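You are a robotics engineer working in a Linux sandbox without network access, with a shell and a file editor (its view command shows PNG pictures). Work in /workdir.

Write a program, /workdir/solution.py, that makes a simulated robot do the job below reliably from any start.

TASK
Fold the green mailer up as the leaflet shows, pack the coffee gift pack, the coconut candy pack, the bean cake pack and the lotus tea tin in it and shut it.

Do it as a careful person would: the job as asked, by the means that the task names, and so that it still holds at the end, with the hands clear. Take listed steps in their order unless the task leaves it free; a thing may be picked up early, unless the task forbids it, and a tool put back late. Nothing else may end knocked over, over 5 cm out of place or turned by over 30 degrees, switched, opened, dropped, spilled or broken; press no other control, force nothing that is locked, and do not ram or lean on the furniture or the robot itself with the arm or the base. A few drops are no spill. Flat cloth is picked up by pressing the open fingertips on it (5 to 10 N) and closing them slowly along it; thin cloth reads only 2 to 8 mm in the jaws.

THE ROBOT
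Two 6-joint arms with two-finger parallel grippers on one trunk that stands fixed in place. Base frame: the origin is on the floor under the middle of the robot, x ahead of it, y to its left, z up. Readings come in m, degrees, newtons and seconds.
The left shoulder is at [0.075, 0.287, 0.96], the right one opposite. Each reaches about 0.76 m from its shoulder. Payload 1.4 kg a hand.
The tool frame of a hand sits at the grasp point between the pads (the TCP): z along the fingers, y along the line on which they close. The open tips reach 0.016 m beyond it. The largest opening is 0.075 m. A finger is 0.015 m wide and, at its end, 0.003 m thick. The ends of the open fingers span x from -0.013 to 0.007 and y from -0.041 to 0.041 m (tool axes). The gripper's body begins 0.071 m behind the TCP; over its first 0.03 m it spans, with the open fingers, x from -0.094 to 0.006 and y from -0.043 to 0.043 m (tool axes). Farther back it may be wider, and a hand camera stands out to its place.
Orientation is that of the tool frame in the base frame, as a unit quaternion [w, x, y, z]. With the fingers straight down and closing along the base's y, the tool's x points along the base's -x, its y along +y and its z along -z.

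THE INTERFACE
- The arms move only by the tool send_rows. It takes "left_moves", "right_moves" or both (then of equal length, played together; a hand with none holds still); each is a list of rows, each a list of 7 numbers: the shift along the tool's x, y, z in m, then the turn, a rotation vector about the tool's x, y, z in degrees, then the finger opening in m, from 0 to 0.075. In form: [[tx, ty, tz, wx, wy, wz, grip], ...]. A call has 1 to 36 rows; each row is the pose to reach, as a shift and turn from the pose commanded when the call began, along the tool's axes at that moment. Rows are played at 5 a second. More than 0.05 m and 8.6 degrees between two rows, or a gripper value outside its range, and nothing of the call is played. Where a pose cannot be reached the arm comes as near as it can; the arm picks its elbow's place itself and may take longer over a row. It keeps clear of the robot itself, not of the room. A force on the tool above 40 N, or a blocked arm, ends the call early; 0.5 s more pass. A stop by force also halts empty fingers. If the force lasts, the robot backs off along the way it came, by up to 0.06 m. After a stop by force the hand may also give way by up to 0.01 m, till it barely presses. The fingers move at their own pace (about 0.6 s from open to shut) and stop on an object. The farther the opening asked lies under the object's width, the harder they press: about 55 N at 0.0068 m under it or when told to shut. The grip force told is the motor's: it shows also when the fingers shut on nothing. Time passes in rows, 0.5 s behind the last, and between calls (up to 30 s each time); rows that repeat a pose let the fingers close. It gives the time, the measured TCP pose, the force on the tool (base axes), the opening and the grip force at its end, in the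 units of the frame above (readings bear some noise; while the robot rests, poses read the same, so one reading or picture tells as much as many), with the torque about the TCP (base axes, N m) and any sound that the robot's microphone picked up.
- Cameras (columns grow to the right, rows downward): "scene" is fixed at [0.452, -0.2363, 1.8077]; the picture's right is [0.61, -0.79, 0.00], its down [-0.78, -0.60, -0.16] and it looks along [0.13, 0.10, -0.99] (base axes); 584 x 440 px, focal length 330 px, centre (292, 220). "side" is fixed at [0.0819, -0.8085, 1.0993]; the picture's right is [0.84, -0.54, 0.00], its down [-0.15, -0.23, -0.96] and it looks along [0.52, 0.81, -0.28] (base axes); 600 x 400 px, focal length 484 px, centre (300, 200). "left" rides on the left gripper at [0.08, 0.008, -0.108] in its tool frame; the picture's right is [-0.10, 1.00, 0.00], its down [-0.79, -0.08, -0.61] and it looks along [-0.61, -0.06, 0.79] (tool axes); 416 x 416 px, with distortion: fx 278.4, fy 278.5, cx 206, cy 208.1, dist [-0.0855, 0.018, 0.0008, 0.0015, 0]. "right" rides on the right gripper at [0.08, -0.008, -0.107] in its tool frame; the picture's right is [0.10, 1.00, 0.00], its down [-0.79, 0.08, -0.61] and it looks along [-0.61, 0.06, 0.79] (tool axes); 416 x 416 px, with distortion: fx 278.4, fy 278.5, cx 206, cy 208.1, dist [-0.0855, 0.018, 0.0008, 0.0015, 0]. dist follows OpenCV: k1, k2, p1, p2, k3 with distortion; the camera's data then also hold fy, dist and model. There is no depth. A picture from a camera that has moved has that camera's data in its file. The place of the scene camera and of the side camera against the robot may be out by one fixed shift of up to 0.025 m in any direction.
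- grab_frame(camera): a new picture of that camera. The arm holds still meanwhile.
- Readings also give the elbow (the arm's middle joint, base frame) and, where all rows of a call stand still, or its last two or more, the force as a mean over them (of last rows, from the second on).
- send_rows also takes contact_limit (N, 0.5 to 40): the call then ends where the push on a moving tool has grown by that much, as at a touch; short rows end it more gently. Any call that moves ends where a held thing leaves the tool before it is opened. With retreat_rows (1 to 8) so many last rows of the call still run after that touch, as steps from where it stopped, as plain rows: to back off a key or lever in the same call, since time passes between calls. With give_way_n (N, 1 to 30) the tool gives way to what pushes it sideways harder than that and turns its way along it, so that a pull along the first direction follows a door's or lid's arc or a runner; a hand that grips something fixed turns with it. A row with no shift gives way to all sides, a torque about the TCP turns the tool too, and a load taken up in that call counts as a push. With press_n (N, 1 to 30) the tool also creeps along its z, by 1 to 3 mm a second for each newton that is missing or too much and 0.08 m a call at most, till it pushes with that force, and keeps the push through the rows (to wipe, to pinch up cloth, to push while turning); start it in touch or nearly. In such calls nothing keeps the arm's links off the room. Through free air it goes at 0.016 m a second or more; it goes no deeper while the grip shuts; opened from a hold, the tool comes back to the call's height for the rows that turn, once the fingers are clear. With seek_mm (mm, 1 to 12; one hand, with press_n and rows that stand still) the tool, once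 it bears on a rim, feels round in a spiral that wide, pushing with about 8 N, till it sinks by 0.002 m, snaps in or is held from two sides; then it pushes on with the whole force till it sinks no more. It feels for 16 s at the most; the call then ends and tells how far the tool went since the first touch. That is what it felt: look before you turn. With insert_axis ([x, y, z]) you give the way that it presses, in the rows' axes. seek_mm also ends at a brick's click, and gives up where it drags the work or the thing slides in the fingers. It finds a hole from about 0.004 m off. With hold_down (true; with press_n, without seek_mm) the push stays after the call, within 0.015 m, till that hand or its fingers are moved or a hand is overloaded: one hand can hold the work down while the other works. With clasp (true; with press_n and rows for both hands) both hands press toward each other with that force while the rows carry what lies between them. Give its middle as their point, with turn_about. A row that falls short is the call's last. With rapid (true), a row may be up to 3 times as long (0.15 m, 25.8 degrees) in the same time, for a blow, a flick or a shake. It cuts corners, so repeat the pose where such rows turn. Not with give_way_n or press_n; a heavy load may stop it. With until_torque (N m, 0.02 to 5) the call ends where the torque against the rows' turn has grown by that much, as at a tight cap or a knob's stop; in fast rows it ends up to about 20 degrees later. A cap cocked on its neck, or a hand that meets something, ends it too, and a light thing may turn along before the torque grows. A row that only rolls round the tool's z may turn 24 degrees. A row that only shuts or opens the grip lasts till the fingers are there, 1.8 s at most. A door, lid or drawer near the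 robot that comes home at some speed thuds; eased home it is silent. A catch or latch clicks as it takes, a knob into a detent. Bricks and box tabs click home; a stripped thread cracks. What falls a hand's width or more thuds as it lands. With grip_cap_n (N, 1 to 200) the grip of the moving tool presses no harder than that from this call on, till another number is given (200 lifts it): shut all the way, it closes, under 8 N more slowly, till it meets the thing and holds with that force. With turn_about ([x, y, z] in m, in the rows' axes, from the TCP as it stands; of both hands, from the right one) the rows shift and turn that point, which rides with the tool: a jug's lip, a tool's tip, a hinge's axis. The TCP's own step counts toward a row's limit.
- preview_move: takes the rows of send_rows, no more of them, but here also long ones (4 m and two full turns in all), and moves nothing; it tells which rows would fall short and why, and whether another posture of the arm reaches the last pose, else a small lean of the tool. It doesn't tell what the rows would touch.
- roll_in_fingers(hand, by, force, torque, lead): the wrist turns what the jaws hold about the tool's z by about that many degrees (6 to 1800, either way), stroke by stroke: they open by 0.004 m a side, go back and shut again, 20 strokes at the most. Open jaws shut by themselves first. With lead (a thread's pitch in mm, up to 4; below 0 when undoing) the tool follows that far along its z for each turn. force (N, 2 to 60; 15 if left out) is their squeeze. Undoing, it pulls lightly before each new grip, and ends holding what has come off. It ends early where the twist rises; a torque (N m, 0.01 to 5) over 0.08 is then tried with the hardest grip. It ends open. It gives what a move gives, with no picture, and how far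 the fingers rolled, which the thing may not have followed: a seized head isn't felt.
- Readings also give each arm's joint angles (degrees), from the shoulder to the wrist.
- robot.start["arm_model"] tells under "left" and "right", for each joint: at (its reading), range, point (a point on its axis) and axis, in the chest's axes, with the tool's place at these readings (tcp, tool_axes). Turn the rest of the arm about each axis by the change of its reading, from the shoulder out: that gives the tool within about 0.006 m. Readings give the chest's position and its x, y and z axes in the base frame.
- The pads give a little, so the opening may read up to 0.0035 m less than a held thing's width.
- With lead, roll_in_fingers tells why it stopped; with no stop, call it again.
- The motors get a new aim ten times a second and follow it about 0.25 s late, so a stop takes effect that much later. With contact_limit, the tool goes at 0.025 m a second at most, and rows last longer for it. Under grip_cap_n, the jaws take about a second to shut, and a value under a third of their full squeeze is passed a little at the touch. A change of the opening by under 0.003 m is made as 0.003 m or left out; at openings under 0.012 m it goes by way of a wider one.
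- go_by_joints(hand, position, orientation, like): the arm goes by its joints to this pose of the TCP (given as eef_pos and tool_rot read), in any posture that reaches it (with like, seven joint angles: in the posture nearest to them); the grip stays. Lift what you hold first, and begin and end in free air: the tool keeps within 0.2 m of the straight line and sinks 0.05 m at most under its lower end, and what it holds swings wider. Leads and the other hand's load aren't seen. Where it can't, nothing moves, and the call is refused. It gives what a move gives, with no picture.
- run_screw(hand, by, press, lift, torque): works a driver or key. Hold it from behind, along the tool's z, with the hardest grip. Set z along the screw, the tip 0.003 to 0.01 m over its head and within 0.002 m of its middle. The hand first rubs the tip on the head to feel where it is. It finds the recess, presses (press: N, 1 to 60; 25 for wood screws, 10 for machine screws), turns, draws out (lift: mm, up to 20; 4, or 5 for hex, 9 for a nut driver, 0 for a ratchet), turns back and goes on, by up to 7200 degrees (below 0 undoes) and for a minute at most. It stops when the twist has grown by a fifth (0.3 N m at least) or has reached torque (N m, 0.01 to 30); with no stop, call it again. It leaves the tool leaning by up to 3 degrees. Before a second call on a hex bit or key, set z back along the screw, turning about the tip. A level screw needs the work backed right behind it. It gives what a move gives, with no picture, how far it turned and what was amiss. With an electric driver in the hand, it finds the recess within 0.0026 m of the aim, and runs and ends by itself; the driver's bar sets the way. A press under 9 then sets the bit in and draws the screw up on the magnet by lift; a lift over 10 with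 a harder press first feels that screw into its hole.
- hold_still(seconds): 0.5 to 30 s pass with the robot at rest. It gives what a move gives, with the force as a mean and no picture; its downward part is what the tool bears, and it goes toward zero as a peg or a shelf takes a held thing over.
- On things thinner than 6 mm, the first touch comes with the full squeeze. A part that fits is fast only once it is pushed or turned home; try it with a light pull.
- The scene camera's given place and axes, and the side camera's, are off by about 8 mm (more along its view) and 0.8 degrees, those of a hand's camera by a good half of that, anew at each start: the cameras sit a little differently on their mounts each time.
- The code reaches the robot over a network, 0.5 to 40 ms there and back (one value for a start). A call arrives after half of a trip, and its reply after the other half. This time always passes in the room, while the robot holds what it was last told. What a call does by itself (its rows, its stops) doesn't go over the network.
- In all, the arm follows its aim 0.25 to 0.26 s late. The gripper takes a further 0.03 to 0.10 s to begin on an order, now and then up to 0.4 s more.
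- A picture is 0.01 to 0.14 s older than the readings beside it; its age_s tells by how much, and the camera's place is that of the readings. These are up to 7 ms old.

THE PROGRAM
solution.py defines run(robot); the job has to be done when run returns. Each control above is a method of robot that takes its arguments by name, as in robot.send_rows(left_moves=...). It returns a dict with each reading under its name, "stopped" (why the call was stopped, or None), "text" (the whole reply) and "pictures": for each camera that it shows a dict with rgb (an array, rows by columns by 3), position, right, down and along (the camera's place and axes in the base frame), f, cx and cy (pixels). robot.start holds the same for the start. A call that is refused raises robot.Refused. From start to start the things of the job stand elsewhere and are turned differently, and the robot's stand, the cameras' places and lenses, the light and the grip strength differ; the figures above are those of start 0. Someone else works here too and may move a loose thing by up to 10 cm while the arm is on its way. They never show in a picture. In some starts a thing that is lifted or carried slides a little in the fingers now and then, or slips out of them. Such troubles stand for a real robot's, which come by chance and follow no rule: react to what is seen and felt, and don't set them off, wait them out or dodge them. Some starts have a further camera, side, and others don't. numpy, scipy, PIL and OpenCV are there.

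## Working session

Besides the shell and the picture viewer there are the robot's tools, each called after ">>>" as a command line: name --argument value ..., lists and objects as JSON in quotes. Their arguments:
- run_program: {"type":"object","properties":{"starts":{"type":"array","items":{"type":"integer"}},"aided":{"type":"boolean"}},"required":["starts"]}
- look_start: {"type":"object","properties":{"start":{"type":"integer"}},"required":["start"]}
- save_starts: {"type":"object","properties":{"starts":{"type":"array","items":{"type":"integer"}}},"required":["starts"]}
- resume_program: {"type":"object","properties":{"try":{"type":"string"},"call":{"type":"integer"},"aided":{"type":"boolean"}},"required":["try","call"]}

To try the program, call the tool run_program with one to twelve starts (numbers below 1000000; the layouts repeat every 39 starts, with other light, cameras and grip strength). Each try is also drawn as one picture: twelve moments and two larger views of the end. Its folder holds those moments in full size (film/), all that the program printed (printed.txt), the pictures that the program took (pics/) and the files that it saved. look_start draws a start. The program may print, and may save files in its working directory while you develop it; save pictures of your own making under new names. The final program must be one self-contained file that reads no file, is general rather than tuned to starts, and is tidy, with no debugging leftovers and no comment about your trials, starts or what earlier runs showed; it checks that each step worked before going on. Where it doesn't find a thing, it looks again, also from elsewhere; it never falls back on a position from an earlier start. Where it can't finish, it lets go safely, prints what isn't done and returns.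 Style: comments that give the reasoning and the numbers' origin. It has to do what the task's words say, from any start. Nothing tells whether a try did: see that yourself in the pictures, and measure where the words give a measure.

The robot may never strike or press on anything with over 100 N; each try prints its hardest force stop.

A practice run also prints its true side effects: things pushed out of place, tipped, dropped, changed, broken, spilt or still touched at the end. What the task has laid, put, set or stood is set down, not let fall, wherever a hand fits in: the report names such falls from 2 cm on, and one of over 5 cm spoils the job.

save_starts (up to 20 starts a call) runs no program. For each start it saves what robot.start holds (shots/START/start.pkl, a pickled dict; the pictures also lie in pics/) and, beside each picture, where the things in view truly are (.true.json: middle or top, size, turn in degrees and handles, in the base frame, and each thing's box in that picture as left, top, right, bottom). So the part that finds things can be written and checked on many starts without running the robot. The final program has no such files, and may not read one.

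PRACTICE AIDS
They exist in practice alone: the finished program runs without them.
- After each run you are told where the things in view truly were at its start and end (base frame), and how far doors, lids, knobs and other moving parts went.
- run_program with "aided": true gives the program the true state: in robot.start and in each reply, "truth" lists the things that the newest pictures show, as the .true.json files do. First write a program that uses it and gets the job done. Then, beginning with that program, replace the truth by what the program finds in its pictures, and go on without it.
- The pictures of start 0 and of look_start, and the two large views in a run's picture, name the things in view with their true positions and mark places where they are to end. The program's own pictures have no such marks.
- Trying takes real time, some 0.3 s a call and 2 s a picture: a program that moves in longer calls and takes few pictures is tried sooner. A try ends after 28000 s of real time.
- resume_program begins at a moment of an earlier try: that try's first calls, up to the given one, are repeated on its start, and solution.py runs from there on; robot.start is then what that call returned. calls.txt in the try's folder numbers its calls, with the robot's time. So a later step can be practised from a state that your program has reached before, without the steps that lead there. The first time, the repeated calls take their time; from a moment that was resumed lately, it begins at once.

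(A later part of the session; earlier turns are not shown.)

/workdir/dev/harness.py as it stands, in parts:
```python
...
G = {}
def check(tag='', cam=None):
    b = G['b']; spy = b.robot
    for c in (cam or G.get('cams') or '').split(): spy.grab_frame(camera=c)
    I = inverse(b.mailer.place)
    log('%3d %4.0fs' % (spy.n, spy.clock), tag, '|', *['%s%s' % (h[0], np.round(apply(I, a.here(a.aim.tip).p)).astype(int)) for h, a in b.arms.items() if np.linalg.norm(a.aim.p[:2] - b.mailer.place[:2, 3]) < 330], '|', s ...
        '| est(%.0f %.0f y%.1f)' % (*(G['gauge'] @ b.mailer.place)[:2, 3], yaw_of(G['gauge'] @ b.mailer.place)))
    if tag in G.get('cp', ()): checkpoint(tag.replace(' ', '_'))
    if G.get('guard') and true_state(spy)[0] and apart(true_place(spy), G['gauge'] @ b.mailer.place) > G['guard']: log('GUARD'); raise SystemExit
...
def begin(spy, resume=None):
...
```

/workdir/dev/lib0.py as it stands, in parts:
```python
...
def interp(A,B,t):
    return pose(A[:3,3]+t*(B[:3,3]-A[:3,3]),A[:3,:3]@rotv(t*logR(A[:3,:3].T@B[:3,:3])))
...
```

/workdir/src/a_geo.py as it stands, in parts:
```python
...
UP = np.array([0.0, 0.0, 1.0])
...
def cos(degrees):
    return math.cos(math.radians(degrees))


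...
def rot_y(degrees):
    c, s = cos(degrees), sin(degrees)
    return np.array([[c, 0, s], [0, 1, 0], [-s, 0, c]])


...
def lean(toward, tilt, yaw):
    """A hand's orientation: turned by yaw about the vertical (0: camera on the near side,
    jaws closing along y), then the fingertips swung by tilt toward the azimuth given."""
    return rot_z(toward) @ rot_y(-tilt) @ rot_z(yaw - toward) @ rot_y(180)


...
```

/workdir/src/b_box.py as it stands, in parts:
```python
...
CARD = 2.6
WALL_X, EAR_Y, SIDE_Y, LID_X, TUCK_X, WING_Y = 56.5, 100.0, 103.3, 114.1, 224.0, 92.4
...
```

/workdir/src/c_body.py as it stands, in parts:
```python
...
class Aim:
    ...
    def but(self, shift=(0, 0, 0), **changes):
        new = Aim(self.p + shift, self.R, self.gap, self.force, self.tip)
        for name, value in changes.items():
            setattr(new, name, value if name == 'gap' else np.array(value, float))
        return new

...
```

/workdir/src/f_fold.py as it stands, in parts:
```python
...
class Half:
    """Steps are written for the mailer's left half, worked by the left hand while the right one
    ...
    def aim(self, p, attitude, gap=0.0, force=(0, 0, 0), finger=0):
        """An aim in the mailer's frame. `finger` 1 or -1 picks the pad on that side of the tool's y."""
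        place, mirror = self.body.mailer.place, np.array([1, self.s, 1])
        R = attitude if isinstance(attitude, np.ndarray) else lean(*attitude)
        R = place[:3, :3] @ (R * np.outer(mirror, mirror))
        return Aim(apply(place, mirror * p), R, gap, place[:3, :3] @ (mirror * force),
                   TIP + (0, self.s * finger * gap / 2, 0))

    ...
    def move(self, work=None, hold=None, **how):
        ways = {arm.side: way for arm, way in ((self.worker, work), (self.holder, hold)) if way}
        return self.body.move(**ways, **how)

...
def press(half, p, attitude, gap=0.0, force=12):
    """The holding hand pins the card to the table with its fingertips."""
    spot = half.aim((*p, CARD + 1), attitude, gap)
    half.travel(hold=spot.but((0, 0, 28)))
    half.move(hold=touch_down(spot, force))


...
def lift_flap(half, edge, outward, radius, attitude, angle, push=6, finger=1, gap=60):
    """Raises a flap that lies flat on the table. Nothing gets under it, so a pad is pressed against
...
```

```bash
cd /workdir && cat src/d_see.py src/e_cal.py
```

```text
# ---------------------------------------------------------------- seeing the mailer

def given_camera(data):
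    U, _, V = np.linalg.svd(np.column_stack([data['right'], data['down'], data['along']]))
    return pose(np.array(data['position']) * 1000, U @ V)


class Picture:
    def __init__(self, data, camera, cast=(0.0, 0.0, 0.0), slack=(0.0, 0.0)):
        self.camera, self.slack = camera, slack
        self.rgb = data['rgb']
        self.focal = np.array([data['f'], data.get('fy', data['f'])])
        self.centre = np.array([data['cx'], data['cy']])
        self.dist = np.array(data.get('dist', np.zeros(5)), float)
        # Ratios of colours do not change in shadow, and a colour cast only shifts their logarithms.
        # Measured log(G/R): card 0.41, table -0.22; log(G/B): 0.28 for both; the grey arms have 0.
        self.logs = np.log(cv2.GaussianBlur(self.rgb.astype(np.float32), (0, 0), 0.6) + 8) - np.float32(cast)
        self.green = self.logs[..., 1] - self.logs[..., 0]
        self.yellow = self.logs[..., 1] - self.logs[..., 2]
        card = (self.green > 0.22) & (self.yellow > 0.08) & (self.logs[..., 1] > 3.5)
        table = (self.green < -0.06) & (self.yellow > 0.12) & (self.logs[..., 1] > 3.7)
        self.evidence = card.astype(np.float32) - table

    def colour_cast(self):
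        """What this camera adds to the logarithms of R, G and B, judged by the card's colour."""
        inside = cv2.erode((self.evidence > 0).astype(np.uint8), np.ones((15, 15))) > 0
        return np.array([0.41 - np.median(self.green[inside]), 0.0, 0.28 - np.median(self.yellow[inside])])

    def project(self, points, camera=None):
        local = apply(inverse(self.camera if camera is None else camera), points)
        x, y = (local[..., i] / np.maximum(local[..., 2], 5.0) for i in (0, 1))
        k1, k2, p1, p2, k3 = self.dist
        r = np.minimum(x * x + y * y, 2.0)
        gain = 1 + r * (k1 + r * (k2 + r * k3))
        x, y = np.clip(x, -9, 9), np.clip(y, -9, 9)
        bent = np.stack([x * gain + 2 * p1 * x * y + p2 * (r + 2 * x * x),
                         y * gain + p1 * (r + 2 * y * y) + 2 * p2 * x * y], -1)
        return self.centre + self.focal * bent

    def silhouette(self, mailer, camera=None):
        mask = np.zeros(self.green.shape, np.uint8)
        for name, frame in mailer.frames().items():
            outline = self.project(apply(frame, OUTLINES[name]), camera)
            cv2.fillPoly(mask, [np.round(outline * 8).astype(np.int32)], 1, shift=3)
        return mask


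def outline_points(corners, spacing):
    """Points along a closed outline, and the direction of the outline at each."""
    points, ways = [], []
    for a, b in zip(corners, corners[1:] + corners[:1]):
        a, b = np.array([*a, 0.0]), np.array([*b, 0.0])
        count = max(1, round(np.linalg.norm(b - a) / spacing))
        points += [a + (b - a) * i / count for i in range(count)]
        ways += [(b - a) / count] * count
    return np.array(points), np.array(ways)


OUTLINES = {name: outline_points(panel[3], 15)[0] + (0, 0, CARD / 2) for name, panel in PANELS.items()}
EDGES = {name: outline_points(panel[3], 4) for name, panel in PANELS.items()}


def search(picture, mailer, reach, turns):
    """The place within `reach` and among these turns where the mailer's shape covers most card
    and least table. Picture and shape are both laid flat on the table, 3 mm a cell."""
    cell, margin = 3.0, round(reach / 3.0)
    steps = cell * np.arange(-105 - margin, 106 + margin)
    grid = np.stack([*np.meshgrid(steps, steps, indexing='ij'), np.zeros((len(steps),) * 2)], -1)
    grid += mailer.place[:3, 3]
    pixels = picture.project(grid).astype(np.float32)
    pixels[apply(inverse(picture.camera), grid)[..., 2] < 20] = -9
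    seen = cv2.remap(picture.evidence, pixels[..., 0], pixels[..., 1], cv2.INTER_LINEAR)
    flat = max(map(abs, mailer.folds.values())) < 10
    inner = np.ascontiguousarray(pixels[margin:-margin, margin:-margin])
    best = (-np.inf, None)
    for angle in turns:
        turned = Mailer(mailer.place @ pose(R=rot_z(angle)), mailer.folds)
        if flat:    # drawn from above, so that parts outside the picture are there too
            shape = np.zeros(inner.shape[:2], np.float32)
            for name, frame in turned.frames().items():
                corners = (apply(frame, OUTLINES[name]) - mailer.place[:3, 3])[:, 1::-1] / cell + 105
                cv2.fillPoly(shape, [np.round(corners * 8).astype(np.int32)], 1.0, shift=3)
        else:
            shape = cv2.remap(picture.silhouette(turned).astype(np.float32), inner[..., 0], inner[..., 1],
                              cv2.INTER_LINEAR)
        scores = cv2.matchTemplate(seen, shape, cv2.TM_CCORR)
        at = np.array(np.unravel_index(scores.argmax(), scores.shape))
        if scores.max() > best[0]:
            best = (scores.max(), pose([*(cell * (at - margin)), 0]) @ turned.place)
    return Mailer(best[1], mailer.folds)


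class Fit:
    """Fits the mailer's outline to the borders between card and table in some pictures.

    The spreads say what may change and by about how much: the mailer's place (mm, degrees), creases
    by name (degrees), and each picture's camera (its `slack`). `pixels`: how far off it may start."""

    def __init__(self, pictures, mailer, place=(0, 0), folds=None, pixels=8):
        self.pictures, self.start, self.names = pictures, mailer, list(folds or {})
        self.spread = np.array([place[0], place[0], place[1]] + [folds[name] for name in self.names]
                               + [v for p in pictures for v in [p.slack[0]] * 3 + [math.radians(p.slack[1])] * 3], float)
        x = np.zeros(len(self.spread))      # in units of the spreads
        for reach in (pixels, pixels, 0.6 * pixels + 1, 0.3 * pixels + 2, 3, 3):
            cameras, mailer = self.state(x)
            samples, normals, misses, denied = zip(*[borders(p, c, mailer, reach) for p, c in zip(pictures, cameras)])
            normals, misses, at = np.vstack(normals), np.concatenate(misses), self.locate(x, samples)
            slopes = np.column_stack([((self.locate(x + 1e-3 * e, samples) - at) * normals).sum(1) / 1e-3
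                                      for e in np.eye(len(x))])
            step = np.zeros(len(x))
            for _ in range(8):
                # Neighbouring samples share their errors, so each counts as if 1.5 pixels uncertain.
                weights = 1 / (1 + ((misses - slopes @ step) / max(0.6, reach / 4)) ** 2) / 1.5 ** 2
                known = slopes.T @ (slopes * weights[:, None]) + np.eye(len(x))
                step = np.linalg.solve(known, slopes.T @ (weights * misses) - x)
            x += step
        self.cameras, self.mailer = self.state(x)
        self.covariance = np.linalg.inv(known) * np.outer(self.spread, self.spread)
        self.doubt = dict(zip(['x', 'y', 'yaw'] + self.names, np.sqrt(np.diag(self.covariance))))
        self.matched, self.denied = int((np.abs(misses - slopes @ step) < 1.2).sum()), sum(denied)

    def state(self, x):
        x, folds = x * self.spread, dict(self.start.folds)
        for name, change in zip(self.names, x[3:]):
            folds[name] += change
        cameras = [p.camera @ nudge(v) for p, v in zip(self.pictures, x[3 + len(self.names):].reshape(-1, 6))]
        return cameras, Mailer(self.start.place @ pose((x[0], x[1], 0), rot_z(x[2])), folds)

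    def locate(self, x, samples):
        cameras, mailer = self.state(x)
        frames = np.array(list(mailer.frames().values()))
        return np.vstack([p.project(on_panels(frames, *s), c) for p, c, s in zip(self.pictures, cameras, samples)])


def on_panels(frames, panels, points):
    return np.einsum('nij,nj->ni', frames[panels, :3, :3], points) + frames[panels, :3, 3]


def borders(picture, camera, mailer, reach):
    """Outline points that stand against the table, their outward normals in the picture, and
    how many pixels farther out the card really ends."""
    frames, panels, points, ways = np.array(list(mailer.frames().values())), [], [], []
    for index, (name, frame) in enumerate(zip(PANELS, frames)):
        # The cut edges are dark: the green ends where the face turned to the camera does.
        height = CARD * (apply(inverse(frame), camera[:3, 3])[2] > CARD / 2)
        edge = EDGES[name][0] + EDGES[name][1] / 2 + (0, 0, height)
        before = apply(inverse(camera) @ frame, edge)[:, 2] > 30
        panels += [index] * before.sum()
        points.append(edge[before])
        ways.append(EDGES[name][1][before])
    panels, points = np.array(panels, int), np.vstack(points)
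    at = picture.project(on_panels(frames, panels, points), camera)
    along = unit(picture.project(on_panels(frames, panels, points + np.vstack(ways) / 10), camera) - at)
    normals = np.column_stack([along[:, 1], -along[:, 0]])

    def read(image, offsets, order):
        spots = at[:, None] + np.asarray(offsets, float)[None, :, None] * normals[:, None]
        return map_coordinates(image, [spots[..., 1], spots[..., 0]], order=order, output=float)

    covered = read(picture.silhouette(mailer, camera), (-4, -2.2, 2.2, 4), 0)
    outward = covered[:, 1] - covered[:, 2]
    normals *= outward[:, None]
    free = np.where(outward > 0, covered[:, 3], covered[:, 0]) == 0
    keep = (outward != 0) & free & ((at > 3) & (at < np.array(picture.green.shape[::-1]) - 4)).all(1)
    panels, points, at, normals = panels[keep], points[keep], at[keep], normals[keep]

    offsets = np.arange(-round(reach) - 3.5, round(reach) + 3.6, 0.5)
    green, kind = read(picture.green, offsets, 1), read(picture.evidence, offsets, 1)
    drop = green[:, 5:-9] - green[:, 9:-5]
    drop *= (np.maximum(kind[:, 1:-13], kind[:, 3:-11]) > 0.5) & (np.minimum(kind[:, 11:-3], kind[:, 14:]) < -0.5)
    rows = np.arange(len(at))
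    best = np.clip((drop * (1 - 0.3 * np.abs(offsets[7:-7]) / reach)).argmax(1), 1, drop.shape[1] - 2)
    a, b, c = (drop[rows, best + i] for i in (-1, 0, 1))
    misses = offsets[best + 7] + 0.5 * np.clip(0.5 * (a - c) / np.minimum(a - 2 * b + c, -1e-6), -1, 1)
    found = b > 0.15
    # Where the same colour lies on both sides, the picture denies that an edge is here.
    middle = len(offsets) // 2
    denied = int((~found & (kind[:, middle - 5] * kind[:, middle + 5] > 0.5)).sum())
    return (panels[found], points[found]), normals[found], misses[found], denied


# ---------------------------------------------------------------- calibration on the flat blank

def parking(side):
    """Out of the scene camera's way, and still over the work table."""
    s = SIGN[side]
    return Aim((250, s * 470, 950), lean(s * 45, 10, s * 35), OPEN)


def park(body, *sides):
    for _ in range(3):
        if body.travel(**{side: parking(side) for side in sides or SIGN}):
            return
    raise Failed('the hands cannot get clear of the work')


def agrees(fit, least):
    return fit.matched >= least and fit.denied <= 0.15 * fit.matched


def apart(a, b):
    """How far the blank's ends are from each other in two places."""
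    ends = [(250, 0, 0), (0, 220, 0), (0, -220, 0)]
    return np.linalg.norm(apply(a, ends) - apply(b, ends), axis=1).max()


def find_blank(body):
    """The flat blank as the scene camera shows it, searched for over the whole work area."""
    for _ in range(3):
        picture = body.look('scene')
        guess = search(picture, Mailer(on_table(380, -40, 0)), 240, range(-88, 89, 4))
        picture.slack = (12, 0.8)
        fit = Fit([picture], guess, place=(30, 6))
        if agrees(fit, 150):
            return picture, fit
    raise Failed('the flat mailer is not to be seen')


# Views for the left hand (mirrored for the right): lean toward, tilt, yaw, the fingertips' height,
# and the spot on the blank to look at. They turn every joint both ways.
VIEWS = [(-30, 15, -30, 190, 40, 20), (-40, 45, -40, 120, 80, 0), (-100, 45, -100, 110, 20, -30),
         (-110, 35, -10, 90, 0, -40), (-30, 15, 60, 100, 20, 20), (30, 35, 50, 110, 60, 60),
         (10, 45, -20, 80, 90, 30), (20, 25, -90, 100, 30, 0), (-60, 15, -130, 100, 0, 0),
         (-70, 10, -50, 70, -20, 50), (-60, 50, 20, 110, 60, -20), (0, 20, 0, 130, -20, 0)]


def sight_blank(body, side):
    """Pictures of the blank from many postures; for each, where the camera truly was."""
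    s, arm, blank, sightings = SIGN[side], body.arms[side], body.mailer, []
    for toward, tilt, yaw, height, x, y in VIEWS:
        R = lean(s * toward, tilt, s * yaw)
        # The upper half of the picture is free of the fingers; this is the ray through its middle.
        eye, ray = R @ (80, 0, -124), R @ (-0.33, 0, 1.0)
        for nearer in (0, 40, 80, 120, -40):
            spot = apply(blank.place, (x, s * y, 0)) + nearer * np.array([-0.6, 0.8 * s, 0])
            aim = Aim(spot + ray * (height + eye[2]) / ray[2] - eye, R, 0)
            q, _, room = arm.solve(aim)
            if room > 3 and body.clearance(side, q, 0, None, body.other(side).balls()) > 35:
                break
        else:
            continue
        if len(sightings) == 9 or not body.travel(rest=1, **{side: aim}):
            continue
        picture = body.look(side)
        if not sightings and (picture.evidence > 0).mean() > 0.1:
            body.casts[side] = body.casts[side] + picture.colour_cast()
        given = inverse(arm.tool()) @ picture.camera @ inverse(arm.mount)
        picture.camera = blank.place @ inverse(search(picture, blank, 70, range(-10, 11, 2)).place) @ picture.camera
        picture.slack = (30, 6)
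        for pixels in (14, 5):
            fit = Fit([picture], blank, pixels=pixels)
            picture.camera = fit.cameras[0]
        if agrees(fit, 70):
            sightings.append((arm.loaded_joints(), given, inverse(blank.place) @ picture.camera, fit.covariance[3:, 3:]))
    return sightings


def fit_arms(place, sightings):
    """Each arm's joint offsets, camera mount and seat, and the blank's place, that explain the
    sightings. The spreads are those met in practice."""
    spread = np.concatenate([np.radians([1.2, 0.6, 0.7, 2.5, 1, 2.5]), [3, 3, 5], np.radians([0.35] * 3),
                             [4, 2.5, 1.5], np.radians([0.2, 0.3, 0.05])])
    spread = np.concatenate([spread, spread, [40, 40, 3]])
    scatter = np.diag([0.5] * 3 + [0.002] * 3) ** 2
    weights = {side: [np.linalg.inv(np.linalg.cholesky(one[3] + scatter)) for one in sightings[side]] for side in SIGN}

    def unpack(x):
        x = x * spread
        arms = {side: (v[:6], nudge(v[6:12]), seat_pose(USUAL_SEAT + v[12:])) for side, v in zip(SIGN, (x[:18], x[18:36]))}
        return arms, place @ pose((x[36], x[37], 0), rot_z(x[38]))

    def misfits(x):
        arms, blank = unpack(x)
        out = []
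        for side, (offsets, mount, seat) in arms.items():
            for (q, given, seen, _), weight in zip(sightings[side], weights[side]):
                error = inverse(blank @ seen) @ seat @ forward(side, q + offsets) @ given @ mount
                error = weight @ np.concatenate([error[:3, 3], turn_vector(error[:3, :3])])
                out.append(error / (1 + error @ error / 25) ** 0.25)
        return np.concatenate(out + [x])

    result = least_squares(misfits, np.zeros(39), method='lm', xtol=1e-4, ftol=1e-4)
    return (*unpack(result.x), 2 * result.cost / sum(map(len, sightings.values())))


def calibrate(body):
    """The readings are some degrees off. The blank's outline is known, so pictures of it tell
    where the hands truly are; the scene camera is then fitted to the same blank."""
    park(body)
    picture, before = find_blank(body)
    body.casts['scene'] = picture.colour_cast()
    for _ in range(3):
        body.mailer = Mailer(before.mailer.place)
        sightings = {}
        for side in SIGN:
            sightings[side] = sight_blank(body, side)
            park(body, side)
        picture, after = find_blank(body)
        # It is no yardstick if someone moved it meanwhile.
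        still = apart(after.mailer.place, before.mailer.place) < 4
        before = after
        if still and min(map(len, sightings.values())) >= 5:
            break
    else:
        raise Failed('the hand cameras get no good view of the mailer')
    arms, place, misfit = fit_arms(body.mailer.place, sightings)
    log('calibrated', {k: len(v) for k, v in sightings.items()}, round(misfit, 1))
    for side, arm in body.arms.items():
        arm.offsets, arm.mount, arm.seat = arms[side]
        arm.aim = arm.here()
    body.mailer = Mailer(place)
    given = picture.camera
    picture.camera = place @ inverse(after.mailer.place) @ after.cameras[0]
    body.scene_mount = inverse(given) @ Fit([picture], body.mailer, pixels=4).cameras[0]
```

```bash
cd /workdir && cat src/f_fold.py dev/harness.py dev/build.py dev/dry.py dev/des.py dev/x4.py dev/o.sh dev/mont.py
```

```text
# ---------------------------------------------------------------- folding

class Half:
    """Steps are written for the mailer's left half, worked by the left hand while the right one
    holds; this mirrors them for the other half."""

    def __init__(self, body, side):
        self.body, self.side, self.s = body, side, SIGN[side]
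        self.worker, self.holder = body.arms[side], body.other(side)

    def aim(self, p, attitude, gap=0.0, force=(0, 0, 0), finger=0):
        """An aim in the mailer's frame. `finger` 1 or -1 picks the pad on that side of the tool's y."""
        place, mirror = self.body.mailer.place, np.array([1, self.s, 1])
        R = attitude if isinstance(attitude, np.ndarray) else lean(*attitude)
        R = place[:3, :3] @ (R * np.outer(mirror, mirror))
        return Aim(apply(place, mirror * p), R, gap, place[:3, :3] @ (mirror * force),
                   TIP + (0, self.s * finger * gap / 2, 0))

    def reached(self, arm):
        """Where the point that an arm last aimed with now is, in the mailer's frame."""
        return apply(inverse(self.body.mailer.place), arm.here(arm.aim.tip).p) * (1, self.s, 1)

    def move(self, work=None, hold=None, **how):
        ways = {arm.side: way for arm, way in ((self.worker, work), (self.holder, hold)) if way}
        return self.body.move(**ways, **how)

    def travel(self, work=None, hold=None):
        for arm, aim in ((self.holder, hold), (self.worker, work)):
            if aim and not self.body.travel(**{arm.side: aim}):
                return False
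        return True


def observe(body, cameras=('scene',), **folds):
    """Brings the mailer's place, and the creases named with their spreads, up to date."""
    folds = {name.replace('_', ' '): spread for name, spread in folds.items()}
    pictures = [body.look(camera) for camera in cameras]
    fit = Fit(pictures, body.mailer, place=(6, 2), folds=folds, pixels=8)
    if not agrees(fit, 60):
        fit = Fit(pictures, search(pictures[0], body.mailer, 130, range(-40, 41, 3)), place=(6, 2), folds=folds)
    body.mailer = fit.mailer
    return fit


def touch_down(aim, force):
    """Aims that bring a fingertip down on a spot and load it. The last millimetres go slowly,
    since a quicker landing is read as a blow."""
    return [aim.but((0, 0, z)) for z in (8, 4.5, 2, 0)] + [aim.but(force=(0, 0, -1.5)), aim.but(force=(0, 0, -force))]


def square_up(body, target, spot=None):
    """Drags the blank with both hands, pressing on two spots, until it lies square at the target."""
    for _ in range(8):
        start = body.mailer.place
        angle, shift = yaw_of(inverse(start) @ target), (target - start)[:3, 3]
        if abs(angle) < 2.5 and np.abs(shift).max() < 9:
            return
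        x, y = spot or (np.clip(420 - start[0, 3], 0, 150), 75)
        spots = {side: np.array([x, y * s, CARD + 1]) for side, s in SIGN.items()}
        share = min(1, 80 / max(np.linalg.norm(apply(target, p) - apply(start, p)) for p in spots.values()))
        goal = pose(start[:3, 3] + share * shift, start[:3, :3] @ rot_z(share * angle))
        above, down, drag, up = {}, {}, {}, {}
        for side, p in spots.items():
            # Card grips the table about as well as the fingertips grip card: it follows by 70 %.
            way = apply(goal, p) - apply(start, p)
            way = way / 0.7 + 4 * unit(way)
            first = Aim(apply(start, p) - 0.15 * way, lean(-90 * SIGN[side], 32, 0), 0)
            last, pull = first.but(way), 2.5 * (unit(way) - UP)
            above[side], down[side] = first.but((0, 0, 25)), touch_down(first, 2.5)
            drag[side] = [first.but(force=pull), last.but(force=pull), last.but(force=-2.5 * UP)]
            up[side] = [last, last.but((0, 0, 25))]
        for side in SIGN:
            body.travel(**{side: above[side]})
        if body.move(**down) and body.move(step=12, **drag):
            body.mailer.place = goal
        body.move(**up)
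        observe(body)
        check('slid')
    raise Failed('the blank does not slide square')


def press(half, p, attitude, gap=0.0, force=12):
    """The holding hand pins the card to the table with its fingertips."""
    spot = half.aim((*p, CARD + 1), attitude, gap)
    half.travel(hold=spot.but((0, 0, 28)))
    half.move(hold=touch_down(spot, force))


def let_go(half, away=(0, 0, 30)):
    light = half.holder.aim.but(force=(0, 0, 0))
    away = half.aim(away, (0, 0, 0)).p - half.body.mailer.place[:3, 3]
    half.move(hold=[light.but(force=-2 * UP), light, light.but(10 * UP), light.but(away)], step=25)


def lift_flap(half, edge, outward, radius, attitude, angle, push=6, finger=1, gap=60):
    """Raises a flap that lies flat on the table. Nothing gets under it, so a pad is pressed against
    its cut edge and takes the edge up by friction, far enough for the crease to keep a bend."""
    edge, outward = np.array([*edge, 0.0]), np.array([*outward, 0.0])

    def pad(out, z, inward=0.0, up=0.0):
        return half.aim(edge + out * outward + z * UP, attitude, gap, up * UP - inward * outward, finger)

    def reached():
        at = half.reached(half.worker)
        return (at - edge) @ outward, at[2]

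    half.travel(pad(8, 30))
    half.move([pad(8, z) for z in (9, 6, 4, 2)] + [pad(8, 2, 0, -1)], rest=1)
    low = reached()[1]
    # A tip that slides quickly over the table rises and misses the edge.
    half.move([pad(7, low, 0, -1.5), pad(0, low, 2, -1.5), pad(-1, low, 4, -1.5), pad(-1, low, push + 1, -1.5)],
              step=1.3, rest=1)
    centre = reached()[0] - radius
    check('edge z %.1f out %.1f' % (low, centre + radius))
    half.move([pad(centre + radius * cos(a), low + radius * sin(a), push * cos(0.6 * a) + min(1, a / 10) * sin(0.6 * a),
                   min(1, a / 10) * cos(0.6 * a) - push * sin(0.6 * a)) for a in (0, *range(2, angle + 1, 4))], step=5)
    check('lifted')
    out, z = reached()
    half.move([half.worker.aim.but(force=(0, 0, 0)), pad(out + 15, z + 5), pad(15, z + 15)], step=12)


def between(table, at):
    """Reads a row of numbers off a table {key: row} between its keys."""
    return tuple(np.interp(at, list(table), column) for column in zip(*table.values()))


def fork(half, angle, gap, finger=1, radius=110, y=75, force=(0, 0), at=None):
    """The working hand round the lid from its side. Finger 1 is the one behind the lid; the
    force is given toward the robot and downward."""
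    roll, rise = between({0: (0, -10), 20: (5, -6), 50: (35, 5), 70: (62, 15), 85: (85, 20), 115: (115, 24),
                          135: (135, 30)}, angle)
    R = rot_y(-roll) @ rot_z(-rise) @ lean(-90, np.interp(angle, (0, 20, 50, 80), (66, 75, 82, 90)), 0)
    lid = rot_y(-angle)
    p = np.array([WALL_X, y, CARD / 2]) + lid @ (radius, 0, -finger * CARD / 2)
    return half.aim(p if at is None else at, R, gap, (-force[0], 0, -force[1]), finger)


def fold_back_wall(half):
    press(half, (180, -40), (25, 35, 20), force=9)
    lift_flap(half, (180, 140), (0, 1), 140 - WING_Y, (-13, 35, 0), 42)
    let_go(half)
    check('wing')
    press(half, (-10, -30), (30, 38, 60), force=10)
    half.travel(fork(half, 0, OPEN, at=(178, 160, 30)))
    half.move([fork(half, 0, OPEN, at=(178, y, z)) for y, z in ((155, 9), (150, 5.5), (145, 3.5))], step=12)
    half.move([fork(half, 0, OPEN, at=p) for p in ((178, 110, 3.5), (172, 75, 5))], step=6)
    check('under')
    half.move([fork(half, a, np.interp(a, (20, 80), (OPEN, 20))) for a in range(5, 91, 5)], step=15)
    check('raised')


def over_back(half):
    half.move([fork(half, 90, 0, force=(1, 0))], rest=2)
    half.move([fork(half, 90, 0, force=(1, 8))])
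    let_go(half, (-20, -40, 50))
    park(half.body, half.holder.side)
    check('pinched')
    for k in (105, 120, 135):
        half.move([fork(half, a, 0, force=between({90: (1, 8), 105: (0.5, 7), 120: (0, 5), 135: (0, 4)}, a)) for a in range(k - 10, k + 1, 5)], step=15, rest=k // 135)
        check('%d gap %.1f' % (k, half.worker.gap))
    check('over')


def press_back_wall(half):
    def on(angle, force=0.0, off=0.0):
        p = np.array([WALL_X, -30, CARD / 2 + 2]) + rot_y(-angle) @ (46, 0, -CARD / 2 - off)
        return half.aim(p, rot_y(12) @ lean(90, 25, 70), 0, rot_y(-angle - 15) @ (0, 0, force))
    half.body.mailer.folds['back'] = 135
    half.travel(hold=on(130, 0, 25))
    half.move(hold=[on(130, 0, 5), on(138, 2)], step=6)
    half.move([fork(half, 140, OPEN)], rest=2)
    check('opened')
    for a, f in ((140, 4), (145, 7), (150, 10), (155, 13), (160, 17)):
        half.move(hold=[on(a, f)], step=3, rest=1)
        check('press %d %d' % (a, f))
    half.move(hold=[on(145), on(130, 0, 5), on(130, 0, 30)], step=8)
    park(half.body, half.holder.side)
    check('pressed')


def ease_back(half):
    half.move([fork(half, a, 0, force=(0, 4)) for a in range(130, 69, -10)] + [fork(half, 70, 0)], step=15)
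    half.move([fork(half, 70, 30, 0)], rest=1)
    half.body.mailer.folds['back'] = 75
    check('eased')


def fold_front_wall(half):
    """`half` has the hand that is round the lid as its holder."""
    other = Half(half.body, half.holder.side)

    def behind(angle, radial=0.0, push=2.0, off=0.0):
        """The near pad on the wall's edge, its tip a little lower; past 115 degrees the tip is on the face."""
        forward, y, depth = between({10: (20, 25, 20), 25: (15, 25, 18), 45: (0, 35, 14), 75: (-25, 55, 10), 130: (-25, 55, 9),
                                     160: (-10, 55, 9)}, angle)
        along, inward = rot_y(angle) @ (-1, 0, 0), rot_y(angle) @ UP
        down = rot_y(min(-forward, 25) + max(0, angle - 115)) @ -UP
        p = np.array([-WALL_X, y, CARD / 2]) + (LID_X - WALL_X) * along - (CARD / 2 + off) * inward + depth * down
        p[2] += np.interp(angle, (115, 150), (0, 4))
        return half.aim(p, rot_y(-forward) @ lean(-90, 38, -90), 30, push * inward - radial * along, finger=-1)

    prop = half.aim((-105, 25, 7), rot_y(-20) @ lean(-90, 38, -90), 30, finger=-1)
    half.travel(half.aim((-126, 25, 15), rot_y(-5) @ lean(-90, 38, -90), 30, finger=-1))
    for k in (60, 50, 40, 30):
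        other.move([fork(other, a, 40, -1, radius=105 + a / 4) for a in (k + 5, k)], step=8)
        check('tip %d' % k)
    half.move([prop], step=10)
    check('prop')
    other.move([fork(other, a, 40, -1, radius=100) for a in range(35, 76, 5)], step=8)
    check('landed')
    other.move([fork(other, 78, 40, -1, radius=95, y=155)], step=15)
    check('left')
    half.body.mailer.folds['back'] = 75
    spot = half.aim((0, -15, CARD + 1), (50, 50, 0))
    half.travel(hold=spot.but((0, 0, 35)))
    half.move(hold=[spot.but((0, 0, 15))] + touch_down(spot, 8))
    check('held')
    for k in (40, 55, 75):
        half.move([behind(a, 2 + a / 30) for a in range(k - 10 - 5 * (k == 75), k + 1, 5)], step=6)
        check('up %d' % k)
    let_go(half, (0, -25, 45))
    park(half.body, half.holder.side)
    check('alone')
    for k in (95,115,135):
        half.move([behind(a, 5) for a in range(k-15, k+1, 5)], step=6)
        check('over %d'%k)
    for a,f in((140,4),(145,7),(150,10),(155,13),(160,16)):
        half.move([behind(a, f/2, f)], step=3, rest=1);check('press %d %d'%(a,f))
    half.move([behind(150, 0, 0)] + [behind(a, 0, 0, 4) for a in range(140, 64, -10)], step=12)
    half.move([half.worker.aim.but((-10, 0, 30))])
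    check('front')

# ======== dev harness ========
import pickle, time, builtins, os, traceback, copy
np.set_printoptions(precision=1, suppress=True, linewidth=170)
def log(*a):
    open('out.txt', 'a').write(' '.join(str(x) for x in a) + '\n')
SHORT = {'front wall': 'front', 'back wall': 'back', 'lid': 'lid'}
for _s in SIGN:
    for _a, _b in (('front ear', 'front ear'), ('back ear', 'back ear'), ('outer wall', 'outer'), ('wall top', 'top'), ('inner wall', 'inner'), ('lid wing', 'wing')):
        SHORT[f'{_s} {_a}'] = f'{_s} {_b}'
class Spy:
    """records every call"""
    def __init__(s, robot):
        s.r = robot; s.start = robot.start; s.Refused = robot.Refused; s.n = 0; s.truth = robot.start.get('truth'); s.rec = []; s.t0 = time.time(); s.clock = robot.start['clock']; s.npic = 0
    def __getattr__(s, name):
        f = getattr(s.r, name)
        def call(**kw):
            r = f(**kw); s.n += 1
            if r.get('truth'): s.truth = r['truth']
            s.clock = r.get('clock', s.clock)
            if name == 'grab_frame': s.npic += 1
            for k, v in r.items():
                if 'out of reach' in k or 'sound' in k or 'hear' in k or (k == 'stopped' and v): log('   !!', s.n, k[:30], str(v)[:200])
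            return r
        return call
def true_state(spy):
    out = {}; box = None
    for t in spy.truth or []:
        n = t['name']
        if n == 'green mailer': box = t
        elif 'now' in t: out[SHORT.get(n[13:], n[13:])] = t['now']
    return box, out
def true_place(spy):
    box, _ = true_state(spy)
    return on_table(box['centre'][0] * 1e3, box['centre'][1] * 1e3, box['yaw'] + 90)
def state(spy):
    box, f = true_state(spy)
    s = ' '.join('%s=%.0f' % (''.join(w[0] for w in k.split()) if ' ' in k else k, v) for k, v in f.items() if abs(v) > 0.7)
    if box: s += ' box(%.0f %.0f %.0f y%.0f t%.0f)' % (box['centre'][0] * 1e3, box['centre'][1] * 1e3, box['centre'][2] * 1e3 - 721, (box['yaw'] + 270) % 360 - 180, box['tilt'])
    return s
def variant(tag):
    for i in range(99):
        try: os.makedirs(f'/tmp/lock_{tag}_{i}'); return i
        except FileExistsError: pass
def run(robot):
    spy = Spy(robot)
    try: experiment(spy)
    except SystemExit: pass
    except Exception: log(traceback.format_exc()[-900:])
    log('end: calls', spy.n, 'pics', spy.npic, 'clock', spy.clock, 'real %.0f' % (time.time() - spy.t0))
G = {}
def check(tag='', cam=None):
    b = G['b']; spy = b.robot
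    for c in (cam or G.get('cams') or '').split(): spy.grab_frame(camera=c)
    I = inverse(b.mailer.place)
    log('%3d %4.0fs' % (spy.n, spy.clock), tag, '|', *['%s%s' % (h[0], np.round(apply(I, a.here(a.aim.tip).p)).astype(int)) for h, a in b.arms.items() if np.linalg.norm(a.aim.p[:2] - b.mailer.place[:2, 3]) < 330], '|', state(spy),
        '| est(%.0f %.0f y%.1f)' % (*(G['gauge'] @ b.mailer.place)[:2, 3], yaw_of(G['gauge'] @ b.mailer.place)))
    if tag in G.get('cp', ()): checkpoint(tag.replace(' ', '_'))
    if G.get('guard') and true_state(spy)[0] and apart(true_place(spy), G['gauge'] @ b.mailer.place) > G['guard']: log('GUARD'); raise SystemExit
def dump_state(b):
    return dict(arms={h: {k: (v.__dict__ if k == 'aim' else v) for k, v in a.__dict__.items()} for h, a in b.arms.items()}, place=b.mailer.place, folds=b.mailer.folds,
                rest={k: v for k, v in b.__dict__.items() if k not in ('robot', 'arms', 'mailer', 'reply')}, gauge=G.get('gauge'), n=b.robot.n, extra=G.get('extra'))
def load_state(b, S, cal_only=False):
    for h, a in b.arms.items():
        for k, v in S['arms'][h].items():
            if k == 'aim': v = Aim(**v)
            if not cal_only or k in ('seat', 'offsets', 'mount'): setattr(a, k, v)
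        if cal_only: a.aim = a.here()
    b.mailer = Mailer(S['place'], S['folds']); b.__dict__.update(S['rest']); G['gauge'] = S['gauge']; G['extra'] = S.get('extra')
    if not cal_only: b.robot.n = S['n']
def checkpoint(name):
    b = G['b']; pickle.dump(dump_state(b), open(f'state_{name}.pkl', 'wb')); log('checkpoint', name, 'call', b.robot.n)
def begin(spy, resume=None):
    b = G['b'] = Body(spy)
    if resume:
        load_state(b, pickle.load(open(resume, 'rb'))); return b
    key = '/workdir/dev/cal/%.4f_%.4f_%.4f.pkl' % (*spy.start['left_eef_pos'][:2], spy.start['pictures']['scene']['rgb'].mean())
    G['goods'] = [t for t in spy.truth if 'mailer' not in t['name']]
    if os.path.exists(key):
        load_state(b, pickle.load(open(key, 'rb')), True); park(b)
    else:
        B = true_place(spy); calibrate(b); G['gauge'] = pose((B - b.mailer.place)[:3, 3]); pickle.dump(dump_state(b), open(key, 'wb'))
        log('gauge', G['gauge'][:2, 3], '%.1f' % (yaw_of(B) - yaw_of(b.mailer.place)))
    return b
def true_folds(b, names=None):
    b.look('scene'); f = true_state(b.robot)[1]
    b.mailer.folds.update({k: v for k, v in f.items() if k in b.mailer.folds})
def true_mid(spy):
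    L=pickle.load(open('/workdir/dev/layouts.pkl','rb'));c=[t for t in spy.start['truth'] if t['name']=='green mailer'][0]['centre']
    l=min(L.values(),key=lambda l:np.hypot(l['green mailer'][0]-c[0]*1e3,l['green mailer'][1]-c[1]*1e3))
    return (l['coffee gift pack'][1]-40+l['coconut candy pack'][1]+33)/2
import sys,glob
src=''.join(open(f).read() for f in sorted(glob.glob('/workdir/src/*.py')))
if len(sys.argv)>1:
    src=src.replace('\ndef run(robot):','\ndef run_final(robot):')
    src+=open('/workdir/dev/harness.py').read()+''.join(open(f'/workdir/dev/{a}.py').read() for a in sys.argv[1:])
compile(src,'solution.py','exec')
open('/workdir/solution.py','w').write(src)
# reach/deck/table/arm-arm check of step functions over box places: dry.py "code using b,H(side),W(worker half)" [folds]
exec(open('/workdir/dev/des.py').read())
REC={};cur=[]
def log(*a): pass
def check(tag='',*a,**k):
    key=(len(seen),tag.split(' z ')[0]);seen.append(tag)
    for k,v in cur:
        o=REC.setdefault(key,{})
        if k not in o or v<o[k][0]: o[k]=(v,HERE)
    cur.clear()
def observe(*a,**k): pass
def _follow(self,plans,rest,options):
    n=max(len(p[0]) for p in plans.values())
    for side,(motors,aims) in plans.items():
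        arm=self.arms[side];free=len(aims)>1 and aims[0] is aims[-1]
        arm.aim=aims[-1];q=arm.solve(aims[-1])[0];arm.q_read=arm.q_motor=q;arm.gap=arm.gap_command=aims[-1].gap;arm.exact=True;arm.read=forward(side,q)
        arm.joints=lambda q=q:q
    for side,(motors,aims) in plans.items():
        for aim in (aims[-1:] if aims[0] is aims[-1] else aims[::2]+aims[-1:]):
            g,B=gaps(self,side,aim,touch=('',));w='W' if side==SIDE else 'H';C=self.arms[side].balls(self.arms[side].solve(aim)[1],aim.gap);O=self.other(side);cur.append(('cmdarm',ball_gap(C,O.balls(O.solve(O.aim)[1],O.gap))+10));cur.append((w+'cmddeck',(np.hypot(np.maximum(C[:,0]-DECK_X,0),np.maximum(C[:,2]-DECK_Z,0))-C[:,3]).min()+5))
            cur.extend([(w+'room',g['room']),(w+'deck',g['deck']),(w+'table',g['table']),('arm',ball_gap(B,self.other(side).balls()))])
    return True
Body.follow=_follow
_solve=Arm.solve
def _s(self,aim):
    q,m,r=_solve(self,aim)
    return q,m,r
Failed0=Failed
def _move(self,step=20.,swing=7.,rest=0,options=None,**ways):
    plans={}
    for side,way in ways.items():
        aims=[]
        for goal in way:
            st=aims[-1] if aims else self.arms[side].aim
            n=math.ceil(max(np.linalg.norm(goal.p-apply(st.tool(),goal.tip))/20,1e-6));aims+=[st.toward(goal,(i+1)/n) for i in range(n)]
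        plans[side]=aims,aims+[aims[-1].but()]
    return self.follow(plans,0,{})
Body.move=_move
def _travel(self,rest=0,**goals):
    for side,aim in goals.items():
        try: self.route(side,self.arms[side].solve(aim)[0],aim.gap)
        except Failed: cur.append(('ROUTE',-99))
    return self.follow({s:([a],[a]) for s,a in goals.items()},0,{})
Body.travel=_travel
if __name__=='__main__':
  X0=int(os.environ.get('X',400));folds=eval(sys.argv[2]) if len(sys.argv)>2 else {}
  for y in eval(sys.argv[3]) if len(sys.argv)>3 else (-135,-25,20):
    for x,yaw in((X0-8,3),(X0+8,-3)):
        HERE=(x,y);seen=[];b=mkbody(y,x,dict(folds),yaw);SIDE='left';H=Half(b,'left');park(b);cur.clear()
        exec(sys.argv[1]);check('end')
  for k,o in REC.items():
    bad=[(n,v) for n,v in o.items() if v[0]<{'room':8,'deck':12,'able':3,'arm':30,'darm':30}.get(n[-4:],0)]
    if bad: print(k,*['%s %.0f@%d,%d'%(n,v[0],*v[1]) for n,v in bad])
exec(open('/workdir/dev/ld.py').read())
import itertools
np.set_printoptions(precision=0,suppress=True,linewidth=170)
ST=pickle.load(open('/workdir/shots/6/start.pkl','rb'))
class R0: start=ST
def mkbody(y=0,x=400,folds=None,yaw=0):
    b=Body(R0);b.mailer=Mailer(on_table(x,y,yaw),folds);return b
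def _finger():
    P=[]
    Z=[16,8,-12,-52,-57];X0=[-6,-13,-32,-75,-75];YI=[0,0,1,3.5,3.5];YO=[2.5,3.5,6,24,24]
    for z in np.arange(16,-57.1,-3):
        f=lambda v:np.interp(-z,-np.array(Z),v)
        for x in np.linspace(f(X0),6.5,2+int((6-f(X0))/6)):
            P+=[(x,f(YI),z),(x,f(YO),z)]
    return np.array(P)
FING=_finger()
BODY=np.array([(x,y,z) for x in np.linspace(-94,6,11) for y in np.linspace(-43,43,9) for z in(-57,-72,-87,-101) if x in(-94,6) or abs(y)==43 or z in(-57,-101)])
def cloud(b,side,aim):
    """points (n,4) with radius, and the distance of each from the fingertip"""
    arm=b.arms[side];q,_,room=arm.solve(aim);T=aim.tool();f=FING+(0,aim.gap/2,0)
    L=np.vstack([f,f*(1,-1,1),BODY]);B=arm.balls(q,aim.gap)
    return np.vstack([np.c_[apply(T,L),np.zeros(len(L))],B[22:]]),np.r_[np.linalg.norm(L-aim.tip,axis=1),np.full(len(B)-22,150)],room,B
def polyd(P,poly):
    a=np.array(poly,float);e=np.roll(a,-1,0)-a;r=P[:,None]-a
    t=np.clip((r*e).sum(-1)/(e*e).sum(-1),0,1);d=np.linalg.norm(r-t[...,None]*e,axis=-1).min(1)
    c=e[:,0]*r[...,1]-e[:,1]*r[...,0];return np.where((c>=0).all(1)|(c<=0).all(1),0,d)
def gaps(b,side,aim,folds=None,touch=(),near=22):
    """clearances by name; panels in touch (and the table) ignore the finger's last bit"""
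    P,far,room,B=cloud(b,side,aim);m=Mailer(b.mailer.place,{**b.mailer.folds,**(folds or {})});out={'room':room}
    for n,F in m.frames().items():
        k=far>(near if any(t in n for t in touch) else -1)
        L=apply(inverse(F),P[k,:3]);d=np.hypot(polyd(L[:,:2],PANELS[n][3]),L[:,2]-1.3)-1.3-P[k,3];out[n]=d.min()
    k=far>near;out['table']=(P[k,2]-P[k,3]).min()-TABLE
    out['deck']=(np.hypot(np.maximum(P[:,0]-DECK_X,0),np.maximum(P[:,2]-DECK_Z,0))-P[:,3]).min()
    return out,B
def worst(g,n=4): return ' '.join('%s %.0f'%(k.replace('left ','L').replace('right ','R').replace(' ',''),v) for k,v in sorted(g.items(),key=lambda kv:kv[1])[:n])
def draw(items,name='v/m.png',sc=1.3):
    """items: list of (body, folds, {side:aim}); three views each"""
    rows=[]
    for b,folds,aims in items:
        m=Mailer(b.mailer.place,{**b.mailer.folds,**(folds or {})});I=inverse(b.mailer.place);row=[]
        for f in(lambda p:np.c_[280-p[:,1],300-p[:,0]],lambda p:np.c_[280-p[:,1],400-p[:,2]],lambda p:np.c_[260+p[:,0],400-p[:,2]]):
            im=np.full((int(460*sc*.8),int(560*sc*.8),3),255,np.uint8);g=lambda p:(f(apply(I,p))*sc*.8).round().astype(np.int32)
            for (s,a),col in zip(aims.items(),((0,0,220),(220,0,0))):
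                P=cloud(b,s,a)[0]
                for u,r in zip(g(P[:,:3]),P[:,3]): cv2.circle(im,tuple(map(int,u)),int(r*sc*.8),col,1)
            for n,F in m.frames().items(): cv2.polylines(im,[g(apply(F,OUTLINES[n]))],True,(0,140,0),1)
            row.append(im)
        rows.append(np.hstack(row))
    cv2.imwrite(name,np.vstack(rows))
def att(d,yaw):
    """attitude from forward and inward lean components (degrees) for the left hand"""
    v=np.array([math.tan(math.radians(d[0])),-math.tan(math.radians(d[1]))]);return (math.degrees(math.atan2(v[1],v[0])),math.degrees(math.atan(np.linalg.norm(v))),yaw)
def experiment(spy):
    b=begin(spy,'/workdir/runs/040_start17/state_raised.pkl')
    H=half=Half(b,'left')
    G.update(cams='scene',cp=('over','eased','held','up 75'),guard=70)
    over_back(H);ease_back(H);G['cams']='scene side'
    fold_front_wall(Half(b,'right'));checkpoint('front')
#!/bin/bash
# show out.txt of the last (or given) run
n=${1:-$(ls /workdir/runs | sort | tail -1 | cut -d_ -f1)}
for d in /workdir/runs/${n}_*; do echo "== $(basename $d)"; tail -n ${2:-60} $d/out.txt | cut -c1-230; done
import sys,glob,os
from PIL import Image, ImageDraw
# usage: mont.py run cols scale names...
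run=sys.argv[1]; cols=int(sys.argv[2]); sc=float(sys.argv[3]); pats=sys.argv[4:]
d=sorted(glob.glob(f'runs/{run}_*'))[-1] if run!='last' else sorted(glob.glob('runs/*'),key=lambda s:int(os.path.basename(s).split('_')[0]))[-1]
fs=[]
for p in pats: fs+=sorted(glob.glob(f'{d}/pics/{p}.png')) or sorted(glob.glob(f'{d}/{p}.png')) or sorted(glob.glob(f'{d}/{p}.jpg'))
ims=[Image.open(f).convert('RGB') for f in fs]
ims=[im.resize((int(im.width*sc),int(im.height*sc)),Image.LANCZOS) for im in ims]
w=max(i.width for i in ims);h=max(i.height for i in ims)
W=Image.new('RGB',(w*min(cols,len(ims)),h*((len(ims)+cols-1)//cols)))
for k,(im,f) in enumerate(zip(ims,fs)):
    ImageDraw.Draw(im).text((3,3),os.path.basename(f),fill=(255,255,0));W.paste(im,((k%cols)*w,(k//cols)*h))
W.save('v/m.png');print(d,len(ims),W.size)
```

View /workdir/start0/pics/000_scene.png

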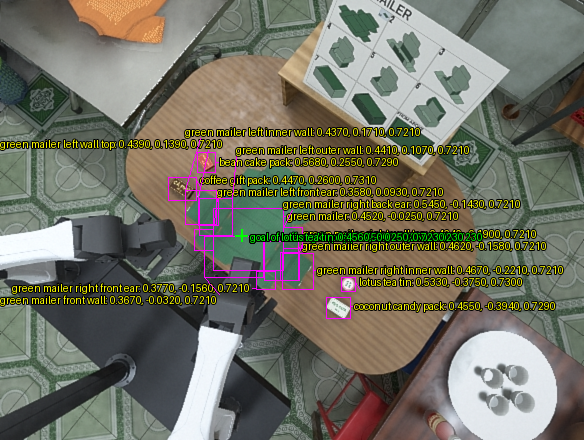

